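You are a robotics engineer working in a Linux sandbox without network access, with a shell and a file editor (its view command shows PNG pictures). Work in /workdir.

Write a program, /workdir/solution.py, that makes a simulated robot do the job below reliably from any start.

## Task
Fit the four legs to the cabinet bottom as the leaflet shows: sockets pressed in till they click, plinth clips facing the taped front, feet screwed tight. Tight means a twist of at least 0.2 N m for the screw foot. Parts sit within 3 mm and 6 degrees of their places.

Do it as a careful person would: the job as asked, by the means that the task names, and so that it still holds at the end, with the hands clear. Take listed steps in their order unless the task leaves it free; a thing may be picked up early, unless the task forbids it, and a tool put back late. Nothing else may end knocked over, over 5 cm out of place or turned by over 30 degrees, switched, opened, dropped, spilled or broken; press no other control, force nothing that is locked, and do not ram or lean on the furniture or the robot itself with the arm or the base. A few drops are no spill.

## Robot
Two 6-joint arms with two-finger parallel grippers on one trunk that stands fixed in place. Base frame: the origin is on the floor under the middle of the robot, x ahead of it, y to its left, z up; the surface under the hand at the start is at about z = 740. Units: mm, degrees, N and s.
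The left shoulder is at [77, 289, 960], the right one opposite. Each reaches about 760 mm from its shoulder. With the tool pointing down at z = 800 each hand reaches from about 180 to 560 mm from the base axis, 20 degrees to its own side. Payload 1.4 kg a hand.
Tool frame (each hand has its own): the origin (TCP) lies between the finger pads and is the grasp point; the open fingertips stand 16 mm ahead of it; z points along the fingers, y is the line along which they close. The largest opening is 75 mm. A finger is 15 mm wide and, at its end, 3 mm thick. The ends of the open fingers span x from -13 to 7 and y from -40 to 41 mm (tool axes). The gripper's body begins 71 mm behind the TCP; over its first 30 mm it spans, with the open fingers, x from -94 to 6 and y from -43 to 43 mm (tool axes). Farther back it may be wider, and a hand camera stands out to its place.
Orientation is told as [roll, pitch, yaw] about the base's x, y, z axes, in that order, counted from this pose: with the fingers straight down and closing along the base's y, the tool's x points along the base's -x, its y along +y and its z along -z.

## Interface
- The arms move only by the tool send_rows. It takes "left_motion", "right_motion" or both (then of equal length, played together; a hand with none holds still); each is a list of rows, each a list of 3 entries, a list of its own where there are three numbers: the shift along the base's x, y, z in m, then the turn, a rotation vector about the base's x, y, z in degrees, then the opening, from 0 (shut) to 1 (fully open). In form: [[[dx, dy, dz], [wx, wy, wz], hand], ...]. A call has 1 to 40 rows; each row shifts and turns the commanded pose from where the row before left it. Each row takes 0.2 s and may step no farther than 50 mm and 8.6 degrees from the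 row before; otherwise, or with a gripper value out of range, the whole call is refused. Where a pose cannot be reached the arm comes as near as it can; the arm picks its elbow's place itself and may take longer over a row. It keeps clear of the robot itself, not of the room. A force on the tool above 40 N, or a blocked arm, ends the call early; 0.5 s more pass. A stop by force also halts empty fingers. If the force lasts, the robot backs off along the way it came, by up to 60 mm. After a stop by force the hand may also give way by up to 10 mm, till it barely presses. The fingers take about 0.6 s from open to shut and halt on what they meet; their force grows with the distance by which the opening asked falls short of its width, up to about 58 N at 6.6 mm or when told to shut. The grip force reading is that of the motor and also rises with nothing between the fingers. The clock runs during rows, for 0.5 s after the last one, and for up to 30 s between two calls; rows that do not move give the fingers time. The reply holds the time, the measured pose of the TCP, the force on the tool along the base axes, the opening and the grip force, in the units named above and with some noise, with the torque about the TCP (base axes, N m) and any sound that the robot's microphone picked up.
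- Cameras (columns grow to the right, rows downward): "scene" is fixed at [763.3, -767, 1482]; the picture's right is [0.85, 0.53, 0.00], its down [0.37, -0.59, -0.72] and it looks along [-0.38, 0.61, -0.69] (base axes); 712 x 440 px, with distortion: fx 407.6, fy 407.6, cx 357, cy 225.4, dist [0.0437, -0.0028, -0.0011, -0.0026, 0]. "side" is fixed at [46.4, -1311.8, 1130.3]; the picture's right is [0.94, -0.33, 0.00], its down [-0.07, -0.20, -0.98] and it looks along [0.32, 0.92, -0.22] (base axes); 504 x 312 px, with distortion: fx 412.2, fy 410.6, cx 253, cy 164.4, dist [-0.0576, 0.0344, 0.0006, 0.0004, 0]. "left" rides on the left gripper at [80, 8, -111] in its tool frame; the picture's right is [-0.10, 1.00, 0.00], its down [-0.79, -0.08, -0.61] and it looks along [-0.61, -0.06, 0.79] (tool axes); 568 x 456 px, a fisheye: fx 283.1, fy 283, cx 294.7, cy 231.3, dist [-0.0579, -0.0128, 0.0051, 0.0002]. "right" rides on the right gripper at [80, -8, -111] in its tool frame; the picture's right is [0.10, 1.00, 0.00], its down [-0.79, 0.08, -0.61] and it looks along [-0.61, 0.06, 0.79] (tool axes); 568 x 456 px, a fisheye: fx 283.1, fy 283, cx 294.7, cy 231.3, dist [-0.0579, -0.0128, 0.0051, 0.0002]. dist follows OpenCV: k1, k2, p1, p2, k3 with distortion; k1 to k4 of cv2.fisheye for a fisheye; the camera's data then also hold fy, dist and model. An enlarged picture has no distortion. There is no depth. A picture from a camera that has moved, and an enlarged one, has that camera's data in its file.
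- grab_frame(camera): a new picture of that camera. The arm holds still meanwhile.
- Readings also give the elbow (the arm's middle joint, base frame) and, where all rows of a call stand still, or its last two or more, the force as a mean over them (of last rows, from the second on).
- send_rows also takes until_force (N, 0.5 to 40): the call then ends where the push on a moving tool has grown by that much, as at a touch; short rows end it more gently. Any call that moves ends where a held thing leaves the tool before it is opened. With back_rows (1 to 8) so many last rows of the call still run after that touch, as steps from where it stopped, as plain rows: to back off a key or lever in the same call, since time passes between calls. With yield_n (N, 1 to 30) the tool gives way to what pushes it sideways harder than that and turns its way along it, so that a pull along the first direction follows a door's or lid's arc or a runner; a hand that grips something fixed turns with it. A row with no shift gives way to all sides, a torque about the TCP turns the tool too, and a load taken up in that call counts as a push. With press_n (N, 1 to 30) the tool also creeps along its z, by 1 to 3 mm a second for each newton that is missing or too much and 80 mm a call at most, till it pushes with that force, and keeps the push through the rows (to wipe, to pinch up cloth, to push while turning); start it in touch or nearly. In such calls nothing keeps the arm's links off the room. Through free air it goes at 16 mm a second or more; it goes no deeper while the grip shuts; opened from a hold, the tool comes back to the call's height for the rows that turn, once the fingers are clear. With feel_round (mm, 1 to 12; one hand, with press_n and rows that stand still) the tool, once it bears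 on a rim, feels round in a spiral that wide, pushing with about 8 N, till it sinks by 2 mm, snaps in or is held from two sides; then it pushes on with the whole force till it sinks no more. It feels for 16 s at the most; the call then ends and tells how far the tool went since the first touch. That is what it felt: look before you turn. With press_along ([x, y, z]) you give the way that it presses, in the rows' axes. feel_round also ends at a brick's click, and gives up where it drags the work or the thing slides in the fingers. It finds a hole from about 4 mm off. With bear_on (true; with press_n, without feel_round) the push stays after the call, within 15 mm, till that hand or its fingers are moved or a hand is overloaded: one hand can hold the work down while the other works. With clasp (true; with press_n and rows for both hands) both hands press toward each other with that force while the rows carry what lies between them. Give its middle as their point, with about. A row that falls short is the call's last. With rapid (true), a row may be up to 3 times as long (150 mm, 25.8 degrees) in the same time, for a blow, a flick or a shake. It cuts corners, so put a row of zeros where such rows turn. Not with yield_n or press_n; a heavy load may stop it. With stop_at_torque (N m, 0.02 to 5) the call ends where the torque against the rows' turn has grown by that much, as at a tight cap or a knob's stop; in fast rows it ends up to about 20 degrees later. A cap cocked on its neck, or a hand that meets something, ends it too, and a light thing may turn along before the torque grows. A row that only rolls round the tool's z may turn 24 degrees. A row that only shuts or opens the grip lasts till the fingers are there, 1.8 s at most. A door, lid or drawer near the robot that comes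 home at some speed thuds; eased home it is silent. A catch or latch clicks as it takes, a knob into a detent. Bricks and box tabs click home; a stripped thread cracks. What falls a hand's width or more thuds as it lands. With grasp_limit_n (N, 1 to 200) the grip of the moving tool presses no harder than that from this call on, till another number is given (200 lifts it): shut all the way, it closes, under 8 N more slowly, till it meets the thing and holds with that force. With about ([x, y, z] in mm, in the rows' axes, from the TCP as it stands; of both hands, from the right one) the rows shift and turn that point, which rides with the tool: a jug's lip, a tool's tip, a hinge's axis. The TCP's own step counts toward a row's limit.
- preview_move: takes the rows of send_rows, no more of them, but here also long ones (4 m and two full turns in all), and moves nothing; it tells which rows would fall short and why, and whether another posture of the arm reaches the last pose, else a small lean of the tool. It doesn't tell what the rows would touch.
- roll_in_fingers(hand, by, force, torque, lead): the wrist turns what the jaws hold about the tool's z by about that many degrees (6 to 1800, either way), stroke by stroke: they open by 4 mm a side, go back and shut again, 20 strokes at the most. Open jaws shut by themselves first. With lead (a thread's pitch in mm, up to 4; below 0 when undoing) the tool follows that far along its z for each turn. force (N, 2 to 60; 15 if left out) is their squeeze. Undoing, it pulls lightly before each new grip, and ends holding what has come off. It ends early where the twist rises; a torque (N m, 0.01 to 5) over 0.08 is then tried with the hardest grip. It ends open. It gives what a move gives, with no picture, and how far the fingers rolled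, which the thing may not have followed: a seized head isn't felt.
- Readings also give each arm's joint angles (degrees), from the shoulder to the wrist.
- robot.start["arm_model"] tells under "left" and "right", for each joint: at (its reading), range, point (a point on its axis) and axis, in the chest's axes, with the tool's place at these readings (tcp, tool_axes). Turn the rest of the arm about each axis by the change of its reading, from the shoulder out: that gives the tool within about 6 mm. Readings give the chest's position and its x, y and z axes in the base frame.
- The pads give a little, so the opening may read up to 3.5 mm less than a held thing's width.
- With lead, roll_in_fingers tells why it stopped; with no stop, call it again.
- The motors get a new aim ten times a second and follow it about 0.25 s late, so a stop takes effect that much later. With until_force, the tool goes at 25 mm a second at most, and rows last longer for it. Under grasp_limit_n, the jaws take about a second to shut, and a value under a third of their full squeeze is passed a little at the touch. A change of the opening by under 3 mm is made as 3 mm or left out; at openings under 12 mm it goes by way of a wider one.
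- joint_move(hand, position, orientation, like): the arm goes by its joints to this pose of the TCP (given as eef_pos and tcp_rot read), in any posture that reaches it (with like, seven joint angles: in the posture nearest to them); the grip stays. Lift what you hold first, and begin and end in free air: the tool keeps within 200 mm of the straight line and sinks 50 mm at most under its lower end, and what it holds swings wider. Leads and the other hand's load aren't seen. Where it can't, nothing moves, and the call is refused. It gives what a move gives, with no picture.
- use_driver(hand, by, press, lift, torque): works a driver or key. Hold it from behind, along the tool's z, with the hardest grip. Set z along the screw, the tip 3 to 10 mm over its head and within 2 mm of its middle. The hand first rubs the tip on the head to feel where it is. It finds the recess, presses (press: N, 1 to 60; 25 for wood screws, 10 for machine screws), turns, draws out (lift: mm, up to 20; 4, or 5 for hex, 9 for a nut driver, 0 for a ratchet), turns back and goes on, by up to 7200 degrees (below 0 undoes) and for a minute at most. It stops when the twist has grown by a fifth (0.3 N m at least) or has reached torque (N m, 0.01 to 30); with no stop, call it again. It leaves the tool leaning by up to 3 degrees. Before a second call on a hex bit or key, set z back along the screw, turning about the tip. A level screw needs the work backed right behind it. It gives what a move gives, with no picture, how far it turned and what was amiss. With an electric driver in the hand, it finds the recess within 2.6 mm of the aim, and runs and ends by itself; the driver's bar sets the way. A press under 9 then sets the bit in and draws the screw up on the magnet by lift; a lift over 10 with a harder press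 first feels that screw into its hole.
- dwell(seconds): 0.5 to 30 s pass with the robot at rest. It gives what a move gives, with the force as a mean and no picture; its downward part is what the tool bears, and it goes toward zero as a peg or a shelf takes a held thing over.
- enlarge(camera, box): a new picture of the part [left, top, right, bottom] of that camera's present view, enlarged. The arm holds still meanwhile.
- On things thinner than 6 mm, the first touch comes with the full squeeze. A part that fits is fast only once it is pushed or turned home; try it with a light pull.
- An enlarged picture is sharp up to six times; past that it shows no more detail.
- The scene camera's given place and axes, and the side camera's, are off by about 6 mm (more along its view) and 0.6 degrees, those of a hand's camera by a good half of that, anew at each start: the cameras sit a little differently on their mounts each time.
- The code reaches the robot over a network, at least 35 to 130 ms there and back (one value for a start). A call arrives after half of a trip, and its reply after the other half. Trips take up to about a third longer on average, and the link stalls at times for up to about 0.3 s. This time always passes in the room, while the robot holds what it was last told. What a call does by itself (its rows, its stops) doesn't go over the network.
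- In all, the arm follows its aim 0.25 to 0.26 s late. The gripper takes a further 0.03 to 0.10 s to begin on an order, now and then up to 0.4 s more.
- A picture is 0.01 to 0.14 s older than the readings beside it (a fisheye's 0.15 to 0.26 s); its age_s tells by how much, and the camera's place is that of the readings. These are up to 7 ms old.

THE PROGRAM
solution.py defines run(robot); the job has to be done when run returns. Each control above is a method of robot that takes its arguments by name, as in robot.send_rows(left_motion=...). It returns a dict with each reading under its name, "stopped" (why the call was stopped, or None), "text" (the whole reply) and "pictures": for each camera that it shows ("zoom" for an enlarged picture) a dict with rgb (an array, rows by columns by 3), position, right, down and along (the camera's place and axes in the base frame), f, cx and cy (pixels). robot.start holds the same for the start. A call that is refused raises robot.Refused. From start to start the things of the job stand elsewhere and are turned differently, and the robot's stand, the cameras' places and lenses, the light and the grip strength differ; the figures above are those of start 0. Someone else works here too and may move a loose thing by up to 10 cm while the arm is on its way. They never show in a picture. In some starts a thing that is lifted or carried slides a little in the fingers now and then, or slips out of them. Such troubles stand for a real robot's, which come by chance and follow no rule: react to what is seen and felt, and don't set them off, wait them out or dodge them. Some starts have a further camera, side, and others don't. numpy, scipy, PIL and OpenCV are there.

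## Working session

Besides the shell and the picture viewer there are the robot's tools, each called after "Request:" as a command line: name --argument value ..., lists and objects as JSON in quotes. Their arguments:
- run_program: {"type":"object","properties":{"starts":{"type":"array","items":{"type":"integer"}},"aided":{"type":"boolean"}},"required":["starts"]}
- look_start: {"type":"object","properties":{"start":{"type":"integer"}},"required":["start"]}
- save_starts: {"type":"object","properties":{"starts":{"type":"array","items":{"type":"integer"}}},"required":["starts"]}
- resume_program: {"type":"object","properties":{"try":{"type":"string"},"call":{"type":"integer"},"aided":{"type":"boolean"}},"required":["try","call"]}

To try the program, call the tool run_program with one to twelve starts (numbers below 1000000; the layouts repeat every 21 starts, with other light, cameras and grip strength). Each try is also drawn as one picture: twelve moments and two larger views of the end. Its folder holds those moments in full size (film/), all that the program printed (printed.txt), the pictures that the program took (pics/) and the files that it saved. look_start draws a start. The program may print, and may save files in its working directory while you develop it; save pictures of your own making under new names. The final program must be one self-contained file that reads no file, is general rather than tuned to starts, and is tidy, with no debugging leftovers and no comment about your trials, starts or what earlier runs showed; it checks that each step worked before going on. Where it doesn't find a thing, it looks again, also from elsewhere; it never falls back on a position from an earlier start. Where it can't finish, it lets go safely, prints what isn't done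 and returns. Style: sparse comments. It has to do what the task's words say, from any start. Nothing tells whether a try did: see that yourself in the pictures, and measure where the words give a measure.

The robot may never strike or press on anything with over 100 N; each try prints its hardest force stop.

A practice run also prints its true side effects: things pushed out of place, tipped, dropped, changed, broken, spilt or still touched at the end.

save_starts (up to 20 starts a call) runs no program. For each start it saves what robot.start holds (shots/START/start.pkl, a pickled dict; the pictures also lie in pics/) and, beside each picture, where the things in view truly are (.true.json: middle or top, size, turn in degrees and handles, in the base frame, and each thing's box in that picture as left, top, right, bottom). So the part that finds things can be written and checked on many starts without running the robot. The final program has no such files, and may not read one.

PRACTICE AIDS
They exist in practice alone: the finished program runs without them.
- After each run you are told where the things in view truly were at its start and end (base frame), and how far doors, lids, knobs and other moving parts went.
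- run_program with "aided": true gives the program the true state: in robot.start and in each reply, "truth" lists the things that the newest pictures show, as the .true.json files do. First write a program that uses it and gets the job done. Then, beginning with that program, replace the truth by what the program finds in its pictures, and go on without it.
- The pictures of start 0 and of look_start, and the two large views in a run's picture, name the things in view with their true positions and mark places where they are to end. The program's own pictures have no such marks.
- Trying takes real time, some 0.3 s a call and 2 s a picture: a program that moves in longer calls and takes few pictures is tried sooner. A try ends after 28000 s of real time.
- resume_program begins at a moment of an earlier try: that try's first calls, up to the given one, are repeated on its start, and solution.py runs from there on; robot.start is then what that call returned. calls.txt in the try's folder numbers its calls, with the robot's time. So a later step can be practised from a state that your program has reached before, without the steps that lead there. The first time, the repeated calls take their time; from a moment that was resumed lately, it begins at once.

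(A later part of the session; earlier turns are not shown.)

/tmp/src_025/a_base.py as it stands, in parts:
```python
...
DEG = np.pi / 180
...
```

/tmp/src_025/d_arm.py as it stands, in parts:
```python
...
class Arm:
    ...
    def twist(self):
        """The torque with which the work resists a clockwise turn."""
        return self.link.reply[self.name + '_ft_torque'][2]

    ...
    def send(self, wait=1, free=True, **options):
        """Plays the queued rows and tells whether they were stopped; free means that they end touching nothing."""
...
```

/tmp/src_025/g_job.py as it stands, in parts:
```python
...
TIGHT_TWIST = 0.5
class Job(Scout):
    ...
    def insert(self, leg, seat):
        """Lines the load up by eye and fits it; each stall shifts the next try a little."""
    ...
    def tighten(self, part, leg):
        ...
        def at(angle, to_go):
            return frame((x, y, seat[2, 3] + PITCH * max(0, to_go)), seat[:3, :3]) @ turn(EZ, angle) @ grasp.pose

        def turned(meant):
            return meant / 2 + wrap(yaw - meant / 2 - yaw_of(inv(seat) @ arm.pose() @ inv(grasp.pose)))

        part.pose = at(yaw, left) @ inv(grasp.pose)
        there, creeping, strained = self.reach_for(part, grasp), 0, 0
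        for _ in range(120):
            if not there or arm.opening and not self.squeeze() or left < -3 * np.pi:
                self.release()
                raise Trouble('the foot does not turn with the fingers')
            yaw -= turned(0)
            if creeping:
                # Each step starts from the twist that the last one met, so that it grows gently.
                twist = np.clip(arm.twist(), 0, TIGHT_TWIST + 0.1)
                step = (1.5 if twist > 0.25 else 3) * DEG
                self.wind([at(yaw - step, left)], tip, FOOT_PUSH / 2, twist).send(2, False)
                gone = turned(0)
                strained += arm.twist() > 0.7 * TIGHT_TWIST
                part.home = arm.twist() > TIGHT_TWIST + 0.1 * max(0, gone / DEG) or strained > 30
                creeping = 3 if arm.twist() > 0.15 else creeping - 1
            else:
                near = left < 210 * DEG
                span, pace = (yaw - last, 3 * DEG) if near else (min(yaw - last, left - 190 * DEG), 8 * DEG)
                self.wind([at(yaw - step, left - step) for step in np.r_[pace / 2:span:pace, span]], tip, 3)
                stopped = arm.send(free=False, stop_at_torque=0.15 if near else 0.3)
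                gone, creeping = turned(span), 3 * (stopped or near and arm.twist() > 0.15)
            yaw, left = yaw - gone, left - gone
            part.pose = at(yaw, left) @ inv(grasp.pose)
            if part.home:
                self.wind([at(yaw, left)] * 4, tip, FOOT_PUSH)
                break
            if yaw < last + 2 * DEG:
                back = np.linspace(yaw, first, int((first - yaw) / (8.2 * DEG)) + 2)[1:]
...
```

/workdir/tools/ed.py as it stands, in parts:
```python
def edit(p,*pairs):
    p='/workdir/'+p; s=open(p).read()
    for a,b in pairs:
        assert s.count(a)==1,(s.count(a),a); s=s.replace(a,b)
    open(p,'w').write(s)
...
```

```bash
cd /workdir && cat tools/ed.py && python3 - <<'E'
import sys; sys.path.insert(0,'tools')
from ed import *
edit('src/g_job.py',
("        for _ in range(120):\n            if not there","        for _ in range(160):\n            if not there"),
("twist = np.clip(arm.twist(), 0, TIGHT_TWIST + 0.1)","twist = np.clip(arm.twist(), 0, TIGHT_TWIST)"),
("part.home = arm.twist() > TIGHT_TWIST + 0.1 * max(0, gone / DEG) or strained > 30","part.home = arm.twist() > TIGHT_TWIST + 0.05 * max(0, gone / DEG) or strained > 30"),
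("""                near = left < 210 * DEG
                span, pace = (yaw - last, 3 * DEG) if near else (min(yaw - last, left - 190 * DEG), 8 * DEG)
""","""                # A stop on torque comes late, so the strokes near the end are short.
                near = left < 210 * DEG
                span, pace = min(yaw - last, 15 * DEG if near else left - 190 * DEG), (5 if near else 8) * DEG
"""),
("stopped = arm.send(free=False, stop_at_torque=0.15 if near else 0.3)","stopped = arm.send(free=False, stop_at_torque=0.3)"),
)
E
cat src/trace.py | head -120; grep -n "TIGHTEN\|tight" runs/025_start46/dev.txt | head -5
```

```text
def edit(p,*pairs):
    p='/workdir/'+p; s=open(p).read()
    for a,b in pairs:
        assert s.count(a)==1,(s.count(a),a); s=s.replace(a,b)
    open(p,'w').write(s)
def between(p,a,b,new):
    p='/workdir/'+p; s=open(p).read(); i=s.index(a); j=s.index(b,i+1); open(p,'w').write(s[:i]+new+s[j:])

import sys, pickle, time, os, traceback, builtins
np.set_printoptions(precision=1, suppress=True, linewidth=200)
T = dict(calls=0, t=0.0, share=0.0, view=None, job=None, truth={}, log=[], t0=time.time(), n=0, stop=None)
OUT = globals().get('OUT', '.')
_f = open(OUT + '/dev.txt', 'w')
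def say(*a): builtins.print('%4d %4.0f' % (T['calls'], T['t']), *a, file=_f, flush=True)
def print(*a):
    say('>>>', *a)
    if not str(a[0]).split(' ')[1:2] == ['at']: builtins.print(*a)
def show(d): return np.round(np.r_[d[:3], d[3:] / DEG], 1)
def where(M): return '(%.1f %.1f %.1f y%.1f l%.1f)' % (*M[:3, 3], yaw_of(M) / DEG, lean_of(M) / DEG)
def hand(arm, M): return '%s(%.0f %.0f %.0f h%.0f t%.0f r%.0f room%.0f)' % (arm.name[0], *M[:3, 3], np.arctan2(-M[0, 1], M[1, 1]) / DEG, np.arctan2(-M[2, 0], -M[2, 2]) / DEG, np.arcsin(M[2, 1]) / DEG, arm.joints_for(M)[1])
def forces(arm): r = arm.link.reply; return 'F%s T%.2f w%.1f' % (np.array(r[arm.name + '_ft_force']), r[arm.name + '_ft_torque'][2], arm.width())
def snap(tag, bodies, others=(), view=None):
    view = view or T['view']; scale = 1.4 if view.model == 'fisheye' else 1
    im = cv2.resize((255 * (view.raw[:, :, ::-1] / 255.) ** 0.7).astype(np.uint8), None, fx=scale, fy=scale, interpolation=cv2.INTER_CUBIC)
    for b in bodies:
        e = Edges(view, b, [o for o in list(bodies) + list(others) if o not in view.riders], 1)
        for u, o in zip(e.uv, e.outer) if e.count else ():
            x, y = np.rint((u + .5) * scale - .5).astype(int); im[max(y, 0):y + 2, max(x, 0):x + 2] = (0, 255, 0) if o else (255, 0, 255)
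    cv2.putText(im, '%d %s' % (T['calls'], tag), (5, 20), 0, .7, (0, 0, 255), 2)
    cv2.imwrite(OUT + '/s%04d_%s.jpg' % (T['calls'], tag), im, [cv2.IMWRITE_JPEG_QUALITY, 85])
def truly(p):
    near = [t for t in T['truth'] if p.kind.name in t['name']]
    if not near: return ''
    t = min(near, key=lambda t: norm(np.array(t['centre']) - p.middle()))
    return 'TRUE d%s y%s t%s' % (np.array(t['centre']) - p.middle(), t['yaw'], t['tilt'])
def hook(owner, name, before=None, after=None):
    raw = owner.__dict__[name]; static = isinstance(raw, staticmethod); f = raw.__func__ if static else raw
    def g(*a, **k):
        s = before(*a, **k) if before else None; r = None
        try:
            r = f(*a, **k); return r
        finally:
            try:
                if after: after(s, r, *a, **k)
            except Exception: say('TRACE', name, traceback.format_exc(limit=-1))
    setattr(owner, name, staticmethod(g) if static else g)
def _called(s, r, self, name, **k):
    T['calls'] += 1; r = r or {}; T['t'] = r.get('t', T['t'])
    if r.get('truth'): T['truth'] = r['truth'] if isinstance(r['truth'], list) else r['truth'].get('things', [])
    if r.get('stopped') or r.get('heard'): say('   !', r.get('stopped') and r['stopped'][:90], r.get('heard') or '')
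    T['log'].append((T['calls'], name, k, {a: b for a, b in r.items() if a not in ('pictures', 'text')}))
def _calling(self, name, **k):
    if T.get('since') and T['t'] - T['since'] > T.get('patience', 450): T['since'] = None; print('OUT OF PATIENCE'); raise Enough
hook(Link, 'call', _calling, _called)
def _looked(s, r, self, *a):
    if r is None: return
    T['view'] = r
    if T['job'].bench.loose or T['job'].bench.fitted:
        with open(OUT + '/views.pkl', 'ab') as f: pickle.dump(dict(call=T['calls'], arm=self.name, pose=r.pose, gain=self.gain, camera=self.camera, width=self.width(), load=self.load and (self.load.kind.name, self.load.pose), bench=benchdata(T['job'].bench), png=cv2.imencode('.png', r.raw)[1], cam=(r.focal, r.centre, r.model, r.dist)), f)
hook(Arm, 'look', None, _looked)
_rate, _fit = rate, fit
def rate(views, body, others=()):
    r = _rate(views, body, others); T['share'], T['rated'] = r[0], body; return r
def share(b, others=()): return '%.2f' % _rate([T['view']], b, others)[0]
def benchdata(B): return dict(panel=B.panel.pose, leaflet=B.leaflet, loose=[(p.kind.name, p.pose) for p in B.loose], fitted=[(k.name, l, p.pose, p.home) for (k, l), p in B.fitted.items()])
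def keep(job):
    pickle.dump(dict(bench=benchdata(job.bench), start={k: v for k, v in T['start'].items()}, parked=[a.name for a in job.parked], arm=job.arm.name,
        arms={a.name: {k: getattr(a, k) for k in ('errors', 'gain', 'camera', 'sights', 'q', 'aim', 'command', 'heading', 'play', 'opening')} for a in job.arms}), open(OUT + '/state%04d.pkl' % T['calls'], 'wb'))
    pickle.dump(T['log'], open(OUT + '/log.pkl', 'wb'))
class Enough(BaseException): pass
def _install(self, kind, leg):
    say('==', kind.name, leg, 'real %.0f' % (time.time() - T['t0'])); keep(self); T['n'] += 1; T['since'] = T['t']
    if T['stop'] and T['stop'](kind, leg): raise Enough
hook(Job, 'install', _install)
hook(Scout, 'calibrate', None, lambda s, r, self, arm, sc: say('calibrated', arm.name, len(arm.sights), arm.sights and '%.2f' % arm.misfit(), self.bench.panel and where(self.bench.panel.pose)))
hook(Scout, 'survey', None, lambda s, r, self, *a: say('survey', a, ' '.join('%s(%.0f %.0f l%.0f)' % (p.kind.name[0], *p.middle()[:2], lean_of(p.pose) / DEG) for p in self.bench.loose)))
hook(Scout, 'follow_panel', lambda self, arm: self.bench.panel.pose, lambda s, r, self, arm: (say('panel', show(offset(s, self.bench.panel.pose)), '%.2f' % T['share']), snap('panel', self.bench.bodies())))
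hook(Job, 'choose', lambda *a: time.process_time(), lambda s, r, self, *a: r and say(' choose', where(r[0].pose), hand(r[1], r[0].pose @ r[2].pose), 'w%.0f' % r[2].width, 'cpu %.1f' % (time.process_time() - s)))
hook(Scout, 'sight_loose', lambda self, arm, p: p.pose, lambda s, r, self, arm, p: (say(' loose', show(offset(s, p.pose)), share(p, self.bench.bodies(p)), truly(p)), snap('loose', [p], self.bench.bodies(p))))
hook(Job, 'reach_for', None, lambda s, r, self, p, g: say(' reach', r, show(offset(p.pose @ g.pose, self.arm.pose()))))
hook(Job, 'squeeze', None, lambda s, r, self: say(' squeeze', r, forces(self.arm)))
hook(Scout, 'sight_load', lambda arm, v: arm.held(), lambda s, r, arm, v: (say(' load', r, show(offset(s, arm.held())), share(arm.load), truly(Part(arm.load.kind, arm.pose() @ arm.held()))), snap('load', [arm.load])))
hook(Scout, 'sight_seat', None, lambda s, r, self, arm, leg, seat: T['rated'] is not arm.load and (say(' seat', r is not None and show(offset(seat, r)), '%.2f' % T['share'], show(offset(self.bench.panel.pose if arm.load.kind is SOCKET else self.bench.fitted[SOCKET if arm.load.kind is TUBE else TUBE, leg].pose, T['rated'].pose))), snap('load', [arm.load, T['rated']], [b for b in self.bench.parts() if norm(b.pose[:3, 3] - T['rated'].pose[:3, 3]) > 8])))
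hook(Planner, 'destination', lambda *a: time.process_time(), lambda s, r, self, arm, g, leg: say(' dest', r and (r[1], r[2], where(r[0]), hand(arm, r[0] @ g.pose)), 'cpu %.1f' % (time.process_time() - s)))
hook(Planner, 'stroke', None, lambda s, r, self, seat, a: r and say(' stroke', hand(r[0], seat @ turn(EZ, r[2]) @ r[1].pose), 'span %.0f' % ((r[2] - r[3]) / DEG)))
def _rel(job, seat): return show(offset(seat, job.arm.pose() @ job.arm.held()))
hook(Job, 'sink', lambda self, seat, *a: (T['calls'], _rel(self, seat)), lambda s, r, self, seat, *a: say(' sink', r, s[1], '->', self.arm.load and _rel(self, seat), 'calls', T['calls'] - s[0], forces(self.arm)))
hook(Job, 'press_in', None, lambda s, r, self: say(' press', r, self.arm.load and where(inv(self.bench.panel.pose) @ self.arm.pose() @ self.arm.held()), forces(self.arm)))
def _release(self):
    a = self.arm; say(' release', a.load and where(inv(self.bench.panel.pose) @ a.pose() @ a.held()), forces(a))
hook(Job, 'release', _release)
hook(Scout, 'recognise', None, lambda s, r, self, arm, p, leg, *a: (say(' fitted', r, show(offset(self.bench.seat_of(p, leg), p.pose)), share(p, self.bench.bodies(p)), truly(p)), snap('fitted', [p], self.bench.bodies(p))))
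def _square(self, leg):
    say('== square', leg, 'real %.0f' % (time.time() - T['t0'])); keep(self); T['since'] = T['t']
hook(Job, 'square', _square)
hook(Job, 'push_round', None, lambda s, r, self, p, leg: say(' pushed', hand(self.arm, p.pose @ self.arm.grasp.pose), 'cost %.1f' % self.arm.grasp.cost, self.arm.grasp.pose[:3, 3]))
def _tighten(self, *a): T['turning'] = True
hook(Job, 'tighten', _tighten, lambda s, r, self, p, leg: (T.pop('turning'), say(' tight', p.home, '%.1f' % (p.pose[2, 3] - PANEL_Z - 82))))
hook(Arm, 'send', lambda self, *a, **k: (self.pose(), len(self.rows)), lambda s, r, self, *a, **k: T.get('turning') and self.opening == 0 and s[1] != 2 and say('   turn', s[1], show(offset(s[0], self.pose()))[[2, 5]], forces(self)))
def restore(robot, path):
    D = pickle.load(open(path, 'rb')); K = {k.name: k for k in KINDS}; B = D['bench']
    class F: start = D['start']
    job = Job(F); job.link.robot, job.link.reply = robot, robot.start; T['start'] = D['start']; T['calls'] = int(path[-8:-4])
    for a in job.arms:
        for k, v in D['arms'][a.name].items(): k == 'lag' or setattr(a, k, v)
        if len(a.sights): a.find_stretch()
        if a.name in D['parked']: job.parked.add(a)
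        if a.name == D['arm']: job.arm = a
    job.bench.panel, job.bench.leaflet, job.bench.loose = Body(PANEL, B['panel']), B['leaflet'], [Part(K[k], M) for k, M in B['loose']]
    for k, l, M, home in B['fitted']: p = job.bench.fitted[K[k], l] = Part(K[k], M); p.home = home
    job.leaflet_finder = LeafletFinder(job.bench.panel); job.prepare = lambda: None
    done = {key for key, p in job.bench.fitted.items() if p.home}; legs = job.legs; job.legs = lambda kind: [l for l in legs(kind) if (kind, l) not in done or T.get('final')]
    _fp = job.follow_panel
    def fp(arm):
        T['final'] = sys._getframe(1).f_code.co_name == 'work' or T.get('final'); return _fp(arm)
    job.follow_panel = fp
    return job
def traced(robot, state=None, stop=None):
    T['start'] = robot.start; T['stop'] = stop
    job = T['job'] = restore(robot, state) if state else Job(robot)
    for stage in (job.work, job.clear_away):
        try: stage()
        except (Trouble, np.linalg.LinAlgError) as trouble: print(f'Giving up: {trouble}.')
        except Enough: pass
        except Exception: print(traceback.format_exc(limit=-4))
    job.report(); keep(job); say('END real %.0f' % (time.time() - T['t0']))
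193: 286  626  tight True 0.0
261: 349  824  tight True 0.2
312: 396  992  tight True 0.1
370: 456 1183  tight True 0.2
```

```bash
cd /workdir && cat src/b_shapes.py src/c_vision.py
```

```text
# ---------------------------------------------------------------- shapes

def circle(r, z, n=40, phase=0.0):
    a = phase + np.arange(n) * 2 * np.pi / n
    return np.c_[r * np.cos(a), r * np.sin(a), np.full(n, float(z))]


def hexagon(across, z):
    """Two of the flats face along x."""
    return circle(across / np.sqrt(3), z, 6, 30 * DEG)


def rounded(width, depth, r, z):
    points = []
    for k, (sx, sy) in enumerate(((1, 1), (-1, 1), (-1, -1), (1, -1))):
        for a in (k + np.linspace(0, 1, 5)) * np.pi / 2:
            points.append((sx * (width / 2 - r) + r * np.cos(a), sy * (depth / 2 - r) + r * np.sin(a), z))
    return np.array(points)


def rectangle(x0, x1, y0, y1, z):
    return np.array([(x0, y0, z), (x1, y0, z), (x1, y1, z), (x0, y1, z)], float)


def box(x0, x1, y0, y1, z0, z1):
    return np.r_[rectangle(x0, x1, y0, y1, z0), rectangle(x0, x1, y0, y1, z1)]


class Shape:
    """A union of convex pieces, with points sampled along the edges that show in pictures."""

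    def __init__(self, colour=None, spacing=2.5, roughness=0.0):
        self.colour, self.spacing, self.roughness = colour, spacing, roughness
        self.pieces, self.samples = [], []

    def solid(self, *loops):
        self.pieces.append(np.vstack(loops))

    def edge(self, a, b, normal_a, normal_b, smooth=False):
        count = max(1, round(norm(b - a) / self.spacing))
        for t in (np.arange(count) + 0.5) / count:
            self.samples.append(np.r_[a + t * (b - a), unit(b - a), normal_a, normal_b, smooth])

    def skin(self, loops, first=True, last=True):
        """Edges of the surface through these loops; first and last close it with flat caps."""
        loops = list(loops)
        if first:
            loops.insert(0, 0 * loops[0] + loops[0].mean(0))
        if last:
            loops.append(0 * loops[-1] + loops[-1].mean(0))
        L = np.array(loops)
        N = np.roll(L, -1, 1)
        normals = unit(np.cross(N[1:] - L[:-1], L[1:] - N[:-1]))
        for i, j in np.ndindex(normals.shape[:2]):
            bend = normals[i, j] @ normals[i, j - 1]
            if bend < 0.9999:
                self.edge(L[i, j], L[i + 1, j], normals[i, j - 1], normals[i, j], bend > 0.7)
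            if i:
                self.edge(L[i, j], N[i, j], normals[i - 1, j], normals[i, j], normals[i - 1, j] @ normals[i, j] > 0.95)

    def done(self):
        planes, self.firsts = [], []
        for piece in self.pieces:
            self.firsts.append(sum(map(len, planes)))
            equations = ConvexHull(piece).equations
            planes.append(equations[np.unique(equations.round(4), axis=0, return_index=True)[1]])
        self.planes = np.vstack(planes)
        self.corners = np.vstack(self.pieces)
        self.centre = (self.corners.min(0) + self.corners.max(0)) / 2
        self.radius = np.linalg.norm(self.corners - self.centre, axis=1).max()
        if self.samples:
            S = np.array(self.samples)
            S = S[self.distance(S[:, :3]) > -0.3]
            self.points, self.tangents, self.normal_a, self.normal_b = (S[:, i:i + 3] for i in (0, 3, 6, 9))
            self.smooth = S[:, 12] > 0
        return self

    def distance(self, points):
        """A lower bound of each point's distance to the shape; negative inside."""
        d = points @ self.planes[:, :3].T + self.planes[:, 3]
        return np.maximum.reduceat(d, self.firsts, axis=-1).min(-1)

    def hides(self, eye, points, grow=0.0):
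        """Which of the sight lines from eye to the points run through the shape."""
        rays = points - eye
        out = np.zeros(len(points), bool)
        t = np.clip(rays @ (self.centre - eye) / (rays ** 2).sum(1), 0, 1)
        near = np.linalg.norm(eye + rays * t[:, None] - self.centre, axis=1) < self.radius + abs(grow)
        if near.any():
            slope = rays[near] @ self.planes[:, :3].T + 1e-12
            t = (grow - self.planes[:, :3] @ eye - self.planes[:, 3]) / slope
            enter = np.maximum.reduceat(np.where(slope < 0, t, 0), self.firsts, axis=1)
            leave = np.minimum.reduceat(np.where(slope > 0, t, 1), self.firsts, axis=1)
            out[near] = (np.maximum(enter, 0) < np.minimum(leave, 1)).any(1)
        return out

    def filling(self, step):
        """Grid points inside the shape."""
        lo, hi = self.corners.min(0), self.corners.max(0)
        axes = [np.linspace(a + 1, b - 1, max(2, int((b - a) / step) + 1)) for a, b in zip(lo, hi)]
        grid = np.stack(np.meshgrid(*axes), -1).reshape(-1, 3)
        return grid[self.distance(grid) < 0]


def socket_shape():
    """Origin under the flange; the dowels lie along y."""
    s = Shape('black')
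    plate = [rounded(52, 66, 7.8, 0), rounded(52, 66, 7.8, 2.8), rounded(51.2, 65.2, 7.4, 3.2)]
    s.solid(*plate)
    s.skin(plate)
    collar = [hexagon(38.1, 3.2), hexagon(38.1, 27), hexagon(29.8, 27), hexagon(26.8, 25.5), hexagon(26.8, 3.2)]
    s.skin(collar, False, False)
    for j in range(6):
        s.solid(*[loop[[j - 1, j]] for loop in collar])
    for y in (-16, 16):
        dowel = [circle(r, z, 16) + (0, y, 0) for r, z in ((2.8, -10), (3.8, -8.5), (3.8, 0))]
        s.solid(*dowel)
        s.skin(dowel, True, False)
    return s.done()


def tube_shape():
    """Origin at the hexagonal end."""
    s = Shape('grey')
    spigot = [hexagon(23.4, 0), hexagon(26.1, 1.5), hexagon(26.1, 24.5)]
    s.solid(*spigot)
    s.skin(spigot, True, False)
    s.solid(circle(16, 24.5, 20), circle(16, 78, 20))
    s.solid(circle(14, 78, 20), circle(14, 96, 20))
    s.skin([circle(16, 24.5), circle(16, 78), circle(14.1, 78), circle(14.1, 94), circle(13.1, 96)])
    return s.done()


def foot_shape():
    """Origin at the mouth of the neck; the fluted rim is taken as round."""
    s = Shape('black', roughness=0.35)
    profile = [(18.7, 0), (18.7, 27), (27.8, 34), (28.6, 34), (28.6, 44)]
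    for i in (0, 1, 3):
        s.solid(circle(*profile[i], 20), circle(*profile[i + 1], 20))
    s.skin([circle(r, z) for r, z in profile])
    return s.done()


def clip_shape():
    """Origin under the middle of the ring; the plate faces -y."""
    s = Shape('orange')
    wall = np.array([(16.7, 0), (20.7, 0), (20.7, 20), (16.7, 20)])
    loops = [np.c_[wall[:, 0] * np.cos(a), wall[:, 0] * np.sin(a), wall[:, 1]] for a in np.linspace(420, 120, 31) * DEG]
    s.skin(loops)
    for i in range(0, 30, 3):
        s.solid(loops[i], loops[i + 1], loops[i + 2], loops[i + 3])
    for x, y0, y1 in ((7, -28, -18), (21.9, -31.9, -27.9)):
        s.solid(box(-x, x, y0, y1, 0, 20))
        s.skin([rectangle(-x, x, y0, y1, 0), rectangle(-x, x, y0, y1, 20)])
    return s.done()


def panel_shape():
    """Origin in the middle of the top; the tape lies toward -y."""
    s = Shape('white', 6.0)
    s.solid(box(-132, 132, -150, 150, -18, 0))
    top = rectangle(-132, 132, -149, 150, 0)
    for a, b in zip(top, np.roll(top, -1, 0)):
        outward = unit(np.cross(b - a, EZ))
        s.edge(a, b, EZ, outward)
        s.edge(a - 18 * EZ, b - 18 * EZ, outward, -EZ)
    holes = [circle(4, 0, 16) + (x, y + d, 0) for (x, y), d in itertools.product(LEGS, (-16, 16))]
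    for loop in [rectangle(-50, 50, -144, -120, 0)] + holes:
        for a, b in zip(loop, np.roll(loop, -1, 0)):
            s.edge(a, b, EZ, unit(EZ - 0.01 * unit(np.cross(b - a, EZ))))
    return s.done()


# z, far edge in x, and the inner and outer face's distance from the pad
FINGER_SECTIONS = [(-74, -94, 4, 28), (-51.5, -94, 4.1, 23), (-35.1, -54.2, 3.1, 16.2), (-17.5, -33.7, 1, 8.9),
                   (-7.5, -24.7, 0.5, 6.3), (5.5, -13.1, 0, 4.3), (13.5, -5.3, 0, 2.8)]


def finger_shape(sides, gap=0.0):
    """Fingers in tool axes, with their pads this far apart."""
    s = Shape('black')
    for side in sides:
        loops = [rectangle(x, 6, *sorted((side * (gap / 2 + inner), side * (gap / 2 + outer))), z)
                 for z, x, inner, outer in FINGER_SECTIONS]
        for pair in zip(loops, loops[1:]):
            s.solid(*pair)
        s.skin(loops[2:], False, True)
    return s.done()


def palm_shape():
    s = Shape()
    s.solid(box(-96, 7, -45, 45, -87, -61))
    s.solid(box(-94, -70, -25, 25, -112, -87))
    s.solid(circle(31, -87, 12) - EX * 44, circle(31, -200, 12) - EX * 44)
    return s.done()


# ---------------------------------------------------------------- pictures

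def camera_pose(picture):
    u, _, vt = np.linalg.svd(np.array([picture['right'], picture['down'], picture['along']], float).T)
    return frame(picture['position'], u @ vt)


def ramp(x, lo, hi):
    return np.clip((x - lo) / (hi - lo), 0, 1)


class Body:
    def __init__(self, shape, pose):
        self.shape, self.pose = shape, pose


class View:
    """A picture, the camera's pose, and the bodies that ride with the camera (in its frame)."""

    def __init__(self, picture, pose, gain=(1, 1, 1), riders=()):
        self.pose, self.riders = pose, list(riders)
        self.focal = np.array([picture['f'], picture.get('fy', picture['f'])], float)
        self.centre = np.array([picture['cx'], picture['cy']], float)
        self.model, self.dist = picture.get('model'), picture.get('dist')
        self.raw = np.asarray(picture['rgb'])
        self.size = np.array(self.raw.shape[1::-1])
        self.balance(gain)

    def balance(self, gain):
        self.rgb = cv2.GaussianBlur(self.raw.astype(np.float32), (0, 0), 0.7) * np.float32(gain)
        red, green, blue = self.rgb[::4, ::4].transpose(2, 0, 1)
        wood = (red > 1.2 * blue + 4) & (red < 1.6 * green) & (red > green)
        self.wood = float(np.percentile(green[wood], 70)) if wood.mean() > 0.03 else 0.65 * float(np.percentile(green, 85))

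    def pixels(self, X):
        """Pixels of points given in the camera's frame."""
        if self.model == 'fisheye':
            r = np.hypot(X[..., 0], X[..., 1]) + 1e-9
            a = np.arctan2(r, X[..., 2])
            k, a2 = self.dist, a * a
            u = X[..., :2] * (a * (1 + a2 * (k[0] + a2 * (k[1] + a2 * (k[2] + a2 * k[3])))) / r)[..., None]
        else:
            u = X[..., :2] / np.maximum(X[..., 2:], 1e-3)
        return u * self.focal + self.centre

    def project(self, points):
        """Pixels of base-frame points, and which of them lie in the picture."""
        X = apply(inv(self.pose), points)
        uv = self.pixels(X)
        ahead = X[..., 2] > 0.45 * np.linalg.norm(X, axis=-1)
        return uv, ahead & (uv > 3).all(-1) & (uv < self.size - 4).all(-1)

    def colours(self, uv, image=None):
        uv = uv.astype(np.float32)
        return cv2.remap(self.rgb if image is None else image, uv[..., 0], uv[..., 1], cv2.INTER_LINEAR,
                         borderMode=cv2.BORDER_REPLICATE)

    def likeness(self, rgb, colour):
        """How well each colour fits the named one, from 0 to 1."""
        red, green, blue = np.moveaxis(rgb, -1, 0)
        warm = (red - blue) / (red + blue + 12)
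        light = green / self.wood
        if colour == 'orange':
            return ramp((red - green) / (red + green + 10), 0.19, 0.28)
        if colour == 'yellow':
            return ramp((np.minimum(red, green) - blue) / (green + 10), 0.35, 0.5) * ramp(green / (red + 1), 0.9, 0.98)
        if colour == 'white':
            return ramp(warm, 0.14, 0.07) * ramp(light, 0.75, 1.05)
        plain = ramp(warm + 0.17 * light, 0.27, 0.19) * ramp(warm, -0.26, -0.17)
        if colour == 'grey in any light':
            return ramp(warm + 0.17 * np.minimum(light, 1), 0.37, 0.26) * ramp(warm, -0.3, -0.2) * ramp(light, 0.02, 0.08)
        if colour == 'grey':
            return plain * ramp(light, 0.08, 0.2) * ramp(light, 1.5, 1.2)
        return np.maximum(ramp(light, 0.3, 0.18), plain * ramp(light, 0.65, 0.42))

    def placed(self, body):
        return self.pose @ body.pose if body in self.riders else body.pose

    def hidden(self, points, bodies, but=None, grow=0.6):
        out = np.zeros(len(points), bool)
        for body in itertools.chain(self.riders, bodies):
            if body is not but:
                back = inv(self.placed(body))
                out |= body.shape.hides(apply(back, self.pose[:3, 3]), apply(back, points), grow)
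        return out


class Edges:
    """The edges of one body as one view should show them, and what the picture has across each."""

    def __init__(self, view, body, others, reach):
        self.view, self.body = view, body
        shape, M = body.shape, view.placed(body)
        eye = apply(inv(M), view.pose[:3, 3])
        sight = unit(eye - shape.points)
        a, b = (sight * shape.normal_a).sum(1), (sight * shape.normal_b).sum(1)
        contour = a * b <= 0
        index = np.flatnonzero(contour | ((np.minimum(a, b) > 0.12) & ~shape.smooth))
        world = apply(M, shape.points[index])
        keep = view.project(world)[1] & ~shape.hides(eye, shape.points[index], -0.25)
        keep[keep] = ~view.hidden(world[keep], others, body)
        index = index[keep]
        self.count = len(index)
        if not self.count:
            return
        self.points = P = shape.points[index]
        outward = unit(np.cross(shape.tangents[index], sight[index]))
        first, second = shape.normal_a[index], shape.normal_b[index]
        facing = second - first * dot(first, second)[:, None] if shape.colour == 'white' else first + second
        outward *= np.where((outward * facing).sum(1) < 0, -1, 1)[:, None]
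        self.outer = contour[index] & ~shape.hides(eye, eye + (P + 0.8 * outward - eye) * 3)
        if shape.colour == 'white':
            self.outer = (second[:, 2] > 0.5) | (self.outer & (first[:, 2] > 0.5))
        # Faces that are seen at a slant mirror the light, those that face upward most of all.
        glancing = (0.55, 0) if view.model else (0.85, 0.45)
        self.shiny = ~shape.smooth[index] & np.any([(c > 0) & (c < np.where(n @ M[2, :3] > 0.7, *glancing))
                                                    for c, n in ((a[index], first), (b[index], second))], 0)
        self.uv, ahead, aside = view.project(apply(M, np.array([P, P + 0.1 * shape.tangents[index], P + 0.1 * outward])))[0]
        along = unit(ahead - self.uv)
        self.normal = along[:, ::-1] * (1, -1)
        self.normal *= np.where(((aside - self.uv) * self.normal).sum(1) < 0, -1, 1)[:, None]
        self.scale = float(np.median(np.linalg.norm(aside - self.uv, axis=1))) * 10
        self.clear = np.minimum(1, np.linalg.norm(ahead - self.uv, axis=1) * 10 * shape.spacing / 2.5)
        self.measure(along, int(np.ceil(reach * self.scale)) + 5)

    def measure(self, along, half):
        view, colour = self.view, self.body.shape.colour
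        self.steps = np.arange(-half, half + 1.0)
        line = self.uv[:, None] + self.steps[:, None] * self.normal[:, None]
        rgb = sum(view.colours(line + k * along[:, None]) for k in (-1, 0, 1)) / 3
        slope = np.gradient(rgb, axis=1)
        like = view.likeness(rgb, colour)
        inside, outside = np.roll(like, 3, 1), np.roll(like, -3, 1)
        if colour == 'grey' and view.model is None:
            inside = np.maximum(inside, 0.8 * np.roll(view.likeness(rgb, 'grey in any light'), 3, 1))
        size = np.linalg.norm(slope, axis=2) / 1.73
        if colour == 'white':
            size, gate = np.maximum(-slope[..., 2], 0), 0.3 + 0.7 * inside
        else:
            change = ramp(slope.sum(2), -1, 1) if colour == 'black' else 1 - 0.6 * np.minimum(inside, outside)
            gate = np.where(self.outer[:, None], (0.15 + 0.85 * inside) * (0.2 + 0.8 * change),
                            0.6 * np.minimum(inside, outside))
            if colour == 'black':
                gate[self.shiny] = np.maximum(gate, np.where(self.outer[:, None], 0.6, 0.6 * np.maximum(inside, outside)))[self.shiny]
        before, after = np.roll(size, 1, 1), np.roll(size, -1, 1)
        peak = (size > before) & (size >= after) & (abs(self.steps) < half - 2)
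        contrast = (size / (2.0 + 0.03 * rgb.mean(2))) ** 2
        self.strength = peak * gate * contrast / (1 + contrast) * (0.7 + 0.3 * size / (size.max(1, keepdims=True) + 1e-6))
        self.place = self.steps + peak * 0.5 * (after - before) / np.maximum(2 * size - before - after, 1e-6)

    def best_shift(self, reach):
        """The shift in the picture that lays most edges on something."""
        span = reach * self.scale
        step = max(1.0, span / 12)
        grid = np.arange(-span, span + 0.1, step)
        shifts = np.stack(np.meshgrid(grid, grid), -1).reshape(-1, 2)
        width = 2 * int(step + 0.7) + 1
        wide = cv2.blur(cv2.dilate(self.strength.astype(np.float32), np.ones((1, width))), (width, 1))
        columns = np.clip(np.rint(self.normal @ shifts.T - self.steps[0]).astype(int), 0, len(self.steps) - 1)
        votes = self.clear @ np.take_along_axis(wide, columns, 1)
        return shifts[np.argmax(votes * (1 - 0.1 * (shifts ** 2).sum(1) / span ** 2))]

    def match(self, window, shift=(0, 0)):
        expected = self.normal @ shift
        self.window = max((window + self.body.shape.roughness) * self.scale, 1.2)
        merit = self.strength * np.exp(-0.5 * ((self.place - expected[:, None]) / self.window) ** 2)
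        pick = (np.arange(self.count), merit.argmax(1))
        self.found = self.place[pick]
        self.weight = self.strength[pick] * (abs(self.found - expected) < 2.5 * self.window) * self.clear

    def linearise(self):
        """Residuals in pixels, and their slopes for steps of the body and of the camera."""
        view, M = self.view, self.view.placed(self.body)
        world = apply(M, self.points)
        X = apply(inv(view.pose), world)
        uv = view.pixels(np.array([X, X + 0.01 * EX, X + 0.01 * EY, X + 0.01 * EZ]))
        slope = ((uv[1:] - uv[0]) * self.normal).sum(2).T * 100
        residual = ((uv[0] - self.uv) * self.normal).sum(1) - self.found
        if self.body in view.riders:
            return residual, np.c_[slope, np.cross(X - self.body.pose[:3, 3], slope)], None
        slope = slope @ view.pose[:3, :3].T
        return (residual, np.c_[slope, np.cross(world - M[:3, 3], slope)],
                -np.c_[slope, np.cross(world - view.pose[:3, 3], slope)])

    def support(self):
        """The weight of the outline that lies on an edge of the picture, of the whole outline, and all edges' merit."""
        near = np.exp(-0.5 * (self.place / max(0.9, (0.45 + self.body.shape.roughness) * self.scale)) ** 2)
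        found = np.minimum(1, np.where(self.outer, 1.4, 2.2) * (self.strength * near).max(1))
        weight = self.clear * self.outer
        return weight @ found, weight.sum(), self.clear @ (found - 0.15)


def slack(xy, z, lean, yaw):
    """Prior information from the spreads of a pose, in mm and degrees."""
    return np.diag(1 / np.array([xy, xy, z, lean * DEG, lean * DEG, yaw * DEG]) ** 2)


def slack_along(R, shifts, turns):
    """The same, for spreads along and about the axes of R."""
    axes = np.kron(np.eye(2), R)
    return axes @ np.diag(1 / np.r_[shifts, np.array(turns) * DEG] ** 2) @ axes.T


def all_edges(views, targets, others, reach):
    riders = {body for view in views for body in view.riders}
    blockers = [body for body in dict.fromkeys([*targets, *others]) if body not in riders]
    sets = [Edges(view, body, blockers, reach) for view in views for body in targets
            if body in view.riders or body not in riders]
    return [edges for edges in sets if edges.count > 5]


def rate(views, body, others=()):
    """The share of the body's outline that the views show, and a merit to choose between poses by."""
    found, whole, merit = np.sum([(0, 0, 0)] + [edges.support() for edges in all_edges(views, [body], others, 1)], 0)
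    return found / (whole + 4), merit


def fit(views, targets, loose, others=(), reach=5.0, finest=0.4):
    """Moves the loose bodies and views so that the targets' edges lie on those of the pictures.

    loose maps each to its prior information. Returns the information of each after the fit.
    """
    index = {thing: slice(6 * i, 6 * i + 6) for i, thing in enumerate(loose)}
    first = {thing: thing.pose for thing in loose}
    windows = [reach * 0.4]
    while windows[-1] > finest * 1.01:
        windows.append(max(finest, windows[-1] * 0.55))
    for stage, window in enumerate(windows + [finest]):
        sets = all_edges(views, targets, others, reach * 1.3 if stage == 0 else window * 2.5)
        for edges in sets:
            edges.match(window, edges.best_shift(reach) if stage == 0 and reach > 1.5 else (0, 0))
        for step in range(4):
            H, g = np.zeros((6 * len(loose),) * 2), np.zeros(6 * len(loose))
            for thing, prior in loose.items():
                H[index[thing], index[thing]] = prior
                g[index[thing]] = prior @ offset(first[thing], thing.pose)
            for edges in sets:
                residual, by_body, by_view = edges.linearise()
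                width = edges.window * (4 if step == 0 and stage == 0 else 0.6)
                weight = edges.weight / (1 + (residual / width) ** 2) / (0.5 * edges.window) ** 2
                slopes = [(index[t], J) for t, J in ((edges.body, by_body), (edges.view, by_view))
                          if t in loose and J is not None]
                for rows, A in slopes:
                    g[rows] += A.T @ (weight * residual)
                    for columns, B in slopes:
                        H[rows, columns] += A.T @ (weight[:, None] * B)
            change = -np.linalg.solve(H, g)
            for thing in loose:
                thing.pose = nudge(thing.pose, change[index[thing]])
    return {thing: H[rows, rows] for thing, rows in index.items()}
```

```bash
cd /workdir && cat src/e_find.py; cat /tmp/t4.py; cat /tmp/t2.py
```

```text
# ---------------------------------------------------------------- finding the parts

class Kind:
    """A sort of part: its shape, how many turns about z look alike (0: all), and the ways it can rest."""

    def __init__(self, name, shape, count, fold, sure, rests):
        self.name, self.shape, self.count, self.fold, self.sure = name, shape, count, fold, sure
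        self.rests = [self.resting(rot(EY * pitch * DEG) @ rot(EZ * spin * DEG)) for pitch, spin in rests]
        self.filling = shape.filling(4)
        self.hull = Shape()
        self.hull.solid(shape.corners)
        self.hull.done()

    def resting(self, R):
        corners = self.shape.corners @ R.T
        return frame((*-(R @ self.shape.centre)[:2], -corners[:, 2].min()), R)

    def yaws(self, rest, step):
        if abs(rest[2, 2]) < 0.99 or self.fold == 1:
            return np.arange(0, 360, step) * DEG
        return np.arange(0, 180, step) * DEG if self.fold == 2 else [0.0]


SOCKET = Kind('socket', socket_shape(), 4, 2, 0.78, [(0, 0), (23.3, 0), (180, 0), (104.5, 0), (112, 90)])
TUBE = Kind('tube', tube_shape(), 4, 6, 0.6, [(0, 0), (90, 0), (180, 0)])
CLIP = Kind('clip', clip_shape(), 2, 1, 0.66, [(0, 0), (90, 90), (90, -90), (90, 0)])
FOOT = Kind('foot', foot_shape(), 4, 0, 0.7, [(0, 0), (73.8, 0), (180, 0)])
KINDS = (SOCKET, TUBE, CLIP, FOOT)


class Part(Body):
    def __init__(self, kind, pose):
        super().__init__(kind.shape, pose)
        self.kind, self.home = kind, False

    def middle(self):
        return apply(self.pose, self.shape.centre)

    def corners(self):
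        return apply(self.pose, self.shape.corners)


def open_pixels(view):
    """Where the picture shows the scene, rather than the hand or the lens's rim."""
    mask = cv2.erode(np.uint8(view.rgb.max(2) > 5), np.ones((3, 3))) | 0
    rows, columns = np.indices(mask.shape)
    mask[np.hypot(columns - view.centre[0], rows - view.centre[1]) < 0.9 * view.focal[0]] = 1
    for body in view.riders:
        for piece in body.shape.pieces:
            points = np.linspace(piece[:, None], piece[None], 5).reshape(-1, 3)
            outline = cv2.convexHull(np.int32(view.pixels(apply(body.pose, points))))
            cv2.fillConvexPoly(mask, outline, 0)
            cv2.polylines(mask, [outline], True, 0, 5)
    return mask


class Carving:
    """How much each cell above a stretch of table shows in the colour of a part, in all views that have it."""

    CELL = 5.0
    COLOURS = ('black', 'grey', 'orange')

    def __init__(self, views, low, high):
        self.origin = np.array([*low, TABLE_Z + 3])
        axes = [np.arange(a, b, self.CELL, dtype=np.float32) for a, b in zip(self.origin, (*high, TABLE_Z + 125))]
        grid = np.stack(np.meshgrid(*axes, indexing='ij'), -1)
        sums = np.zeros((*grid.shape[:3], 5), np.float32)
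        for view in views:
            uv, seen = view.project(grid.reshape(len(grid), -1, 3))
            layers = np.stack([view.likeness(view.rgb, colour) for colour in self.COLOURS], -1)
            layers = np.dstack([layers, layers.max(2)]).astype(np.float32)
            weight = seen * view.colours(uv, np.float32(open_pixels(view)))
            sums += np.dstack([view.colours(uv, layers) * weight[..., None], weight]).reshape(sums.shape)
        solid = ramp(sums[..., 3] / (sums[..., 4] + 0.15), 0.55, 0.88) * ramp(sums[..., 4], 1.2, 2)
        self.cells = {colour: solid * ramp(sums[..., i] / (sums[..., 3] + 1e-3), 0.3, 0.65)
                      for i, colour in enumerate(self.COLOURS)}

    def guesses(self, kind):
        """Places where a part of this kind may lie, as (score, poses to try there)."""
        cells = self.cells[kind.shape.colour]
        padded = np.pad(cells, ((14, 14), (14, 14), (0, 8)))
        spots = np.argwhere(cv2.blur(cells[:, :, :9].sum(2), (5, 5))[::2, ::2] > 1) * 2
        around = np.stack(np.meshgrid(*[np.arange(-12, 13) * 6.0] * 2, np.arange(3, 110, 6.0)), -1).reshape(-1, 3)
        heights = (TABLE_Z, BOARD_Z, PANEL_Z)

        def mean(points, M):
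            steps = np.rint((apply(M, points) - self.origin * EZ) / self.CELL + (14, 14, 0)).astype(int).clip(0)
            index = np.ravel_multi_index(steps.T, padded.shape) + (spots @ np.array(padded.strides[:2]) // 4)[:, None]
            return padded.ravel()[index].mean(1)

        tables = []
        for rest in kind.rests:
            gap = kind.hull.distance(apply(inv(rest), around))
            inner, outer = apply(rest, kind.filling), around[(gap > 5) & (gap < 12)]
            inner, outer = inner[::len(inner) // 150 + 1], outer[::len(outer) // 150 + 1]
            tables.append(np.array([[mean(inner, M) - 0.6 * mean(outer, M) for M in (level(0, 0, z, yaw) for z in heights)]
                                    for yaw in kind.yaws(rest, 20)]))
        places, left = [], np.max([table.max((0, 1)) for table in tables], 0)
        while len(left) and left.max() > 0.3 and len(places) < kind.count + 6:
            near, options = np.linalg.norm(spots - spots[left.argmax()], axis=1) * self.CELL, []
            for rest, table in zip(kind.rests, tables):
                table, yaws = table * (near < 16), np.array(kind.yaws(rest, 20))
                for rank in range(4):
                    i, j, k = np.unravel_index(table.argmax(), table.shape)
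                    if table[i, j, k] > left.max() - 0.15:
                        pose = level(*(self.origin[:2] + spots[k] * self.CELL), heights[j], yaws[i]) @ rest
                        options.append((table[i, j, k] + 0.1 * (rest is kind.rests[0]) - 0.03 * rank, pose))
                    table[abs(wrap(yaws - yaws[i])) < 50 * DEG] = 0
            places.append((left.max(), [pose for _, pose in sorted(options, key=lambda option: -option[0])]))
            left[near < 35] = 0
        return places


def look_alikes(kind, pose):
    """Poses that a rough sighting can't tell from this one."""
    if kind is TUBE:
        ends = [np.eye(4), frame((0, 0, 96), rot(EX * np.pi))]
        return [pose @ end @ turn(EZ, spin * DEG) for end in ends for spin in (0, 20, 40)]
    if kind is SOCKET and abs(pose[2, 2]) > 0.5:
        return [pose @ turn(EZ, spin * DEG) for spin in (0, 60, 120)]
    return [pose]


def nearest_views(views, point, count=3):
    marks = point + np.r_[circle(30, 0, 4), [(0, 0, 0), (0, 0, 25)]]

    def worth(view):
        seen, away = view.project(marks)[1] & ~view.hidden(marks, ()), view.pose[:3, 3] - point
        return seen.mean() ** 2 * (0.5 + unit(away)[2]) / norm(away)

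    return sorted(views, key=worth)[-count:]


def best_fit(views, kind, poses, others, reach, enough=1.0):
    """Fits a part from each of these poses in turn, till one shows well enough; returns the best as (share, part)."""
    kept, results = [view.pose for view in views], []
    for pose in poses:
        part = Part(kind, pose)
        if reach > 4:
            fit(views, [part], {part: slack(reach, 6, 5, 25)}, others, reach, 2)
        loose = {view: slack(1, 1, 0.15, 0.15) for view in views if len(views) > 1}
        fit(views, [part], {part: slack_along(part.pose[:3, :3], (4, 4, 4), (5, 5, 12)), **loose}, others, 3, 0.6)
        results.append((*rate(views, part, others), part))
        for view, old in zip(views, kept):
            view.pose = old
        if results[-1][0] > enough:
            break
    share, _, part = max(results, key=lambda result: result[1])
    return share, part


def overlap(a, b):
    return (b.kind.hull.distance(apply(inv(b.pose) @ a.pose, a.kind.filling)) < 0).mean() > 0.15


def find_parts(views, low, high, wanted, known, others):
    """Parts on a stretch of table beside the known ones; wanted tells how many of each kind at most."""
    carving, found = Carving(views, low, high), []
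    places = sorted([(score, kind, poses) for kind in wanted if wanted[kind] > 0 for score, poses in carving.guesses(kind)],
                    key=lambda place: -place[0])

    def lacking(kind):
        return sum(part.kind is kind for part in found) < wanted[kind]

    def take(part, near):
        share, part = best_fit(near, part.kind, look_alikes(part.kind, part.pose), others + known + found, 3)
        if (lacking(part.kind) and share > 0.5 and TABLE_Z - 8 < part.corners()[:, 2].min() < PANEL_Z + 14
                and not any(overlap(part, other) for other in known + found)):
            found.append(part)

    for tries in (slice(0, 2), slice(0, 12)):
        doubtful = []
        for score, kind, poses in places:
            middle = Part(kind, poses[0]).middle()
            if lacking(kind) and not any(norm(middle - part.middle()) < 32 for part in known + found):
                near = nearest_views(views, middle)
                share, part = best_fit(near, kind, poses[tries if score > 0.5 else slice(1)], others + known + found, 10, kind.sure)
                if share > kind.sure:
                    take(part, near)
                elif share > 0.4:
                    doubtful.append((share, part, near))
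    for _, part, near in sorted(doubtful, key=lambda sighting: -sighting[0]):
        take(part, near)
    return found


class LeafletFinder:
    """Finds the lower edge of the leaflet, which stands beyond the panel, in the views that it is shown."""

    CELL = 4.0
    AHEAD, ASIDE = np.arange(100, 440, CELL), np.arange(-480, 480, CELL)

    def __init__(self, panel):
        self.facing = level(*panel.pose[:2, 3], TABLE_Z, wrap(yaw_of(panel.pose), np.pi / 2))
        self.grid = apply(self.facing, np.stack(np.broadcast_arrays(self.AHEAD, self.ASIDE[:, None], 0), -1))
        self.white = self.seen = 0

    def add(self, view):
        white = plan_view(view, 'white', self.grid)
        self.white, self.seen = self.white + np.nan_to_num(white), self.seen + np.isfinite(white)

    def nearest_pose(self):
        return self.facing @ level(175, 0, 0)

    def pose(self):
        """The middle of the edge, with x pointing away from the leaflet's face."""
        white = np.float32(self.white / (self.seen + 0.5))
        patch = np.stack(np.meshgrid(*[np.arange(-62, 63) * self.CELL] * 2), -1)
        best = (-np.inf, None)
        for yaw in np.arange(-36, 37, 1.5) * DEG:
            x, y = np.moveaxis(patch @ rot(EZ * yaw)[:2, :2], -1, 0)
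            strip = (abs(x) < 16) * np.where((x > 0) & (abs(y) < 210), 1, -1.0 * (abs(y) < 240))
            score = cv2.filter2D(white, -1, np.float32(strip), borderType=cv2.BORDER_CONSTANT) * (self.AHEAD > 165)
            row, column = np.unravel_index(score.argmax(), score.shape)
            if score[row, column] > best[0]:
                best = (score[row, column], self.facing @ level(self.AHEAD[column], self.ASIDE[row], 0, yaw))
        return best[1]

import pickle,sys,numpy as np
s,name,a,b=sys.argv[1],sys.argv[2],int(sys.argv[3]),int(sys.argv[4])
log=pickle.load(open(f'runs/{s}/log.pkl','rb'))
for c,nm,k,r in log:
    if not a<=c<=b or 'truth' not in r or 'left_eef_pos' not in r: continue
    h='left' if 'left_motion' in k else 'right' if 'right_motion' in k else k.get('camera')
    tr=r['truth']; p=np.array(r[h+'_eef_pos'])
    t=min([t for t in tr if name in t['name']],key=lambda t:np.linalg.norm(p-t['centre']))
    print(c,nm,len(k.get(h+'_motion',[])),r['t'],h[0],p,r[h+'_tcp_rot'],'|',t['centre'],t['yaw'],t['tilt'],'F',r[h+'_ft_force'],'w',r[h+'_gripper_width'],r.get('heard') or '', (r.get('stopped') or '')[:50])
import pickle,sys,glob,numpy as np
for d in sorted(glob.glob('runs/%s_start*'%sys.argv[1])):
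    try: log=pickle.load(open(d+'/log.pkl','rb'))
    except Exception as e: continue
    out={}
    for c,name,k,r in log:
        tr=r.get('truth')
        if not tr: continue
        tr=tr if isinstance(tr,list) else tr.get('things',[])
        P=[t for t in tr if t['name']=='bottom panel']
        for s in [t for t in tr if t['name']=='leg socket' and t['centre'][2]<769]:
            near=lambda n:[t for t in tr if t['name']==n and np.linalg.norm(np.array(t['centre'][:2])-s['centre'][:2])<8]
            f,t=near('screw foot'),near('leg tube')
            if f and t and f[0]['centre'][2]<865:
                key=(round(s['centre'][0]/90),round(s['centre'][1]/90))
                key=next((q for q in out if np.linalg.norm(np.array(q)-s['centre'][:2])<30),tuple(s['centre'][:2]))
                out[key]='x%d z%d t%d%d%d d(%d %d)'%(s['centre'][0],s['centre'][2],s['tilt'],t[0]['tilt'],f[0]['tilt'],*(np.array(f[0]['centre'][:2])-s['centre'][:2]))
    print(d[5:],' | '.join(out.values()))
```

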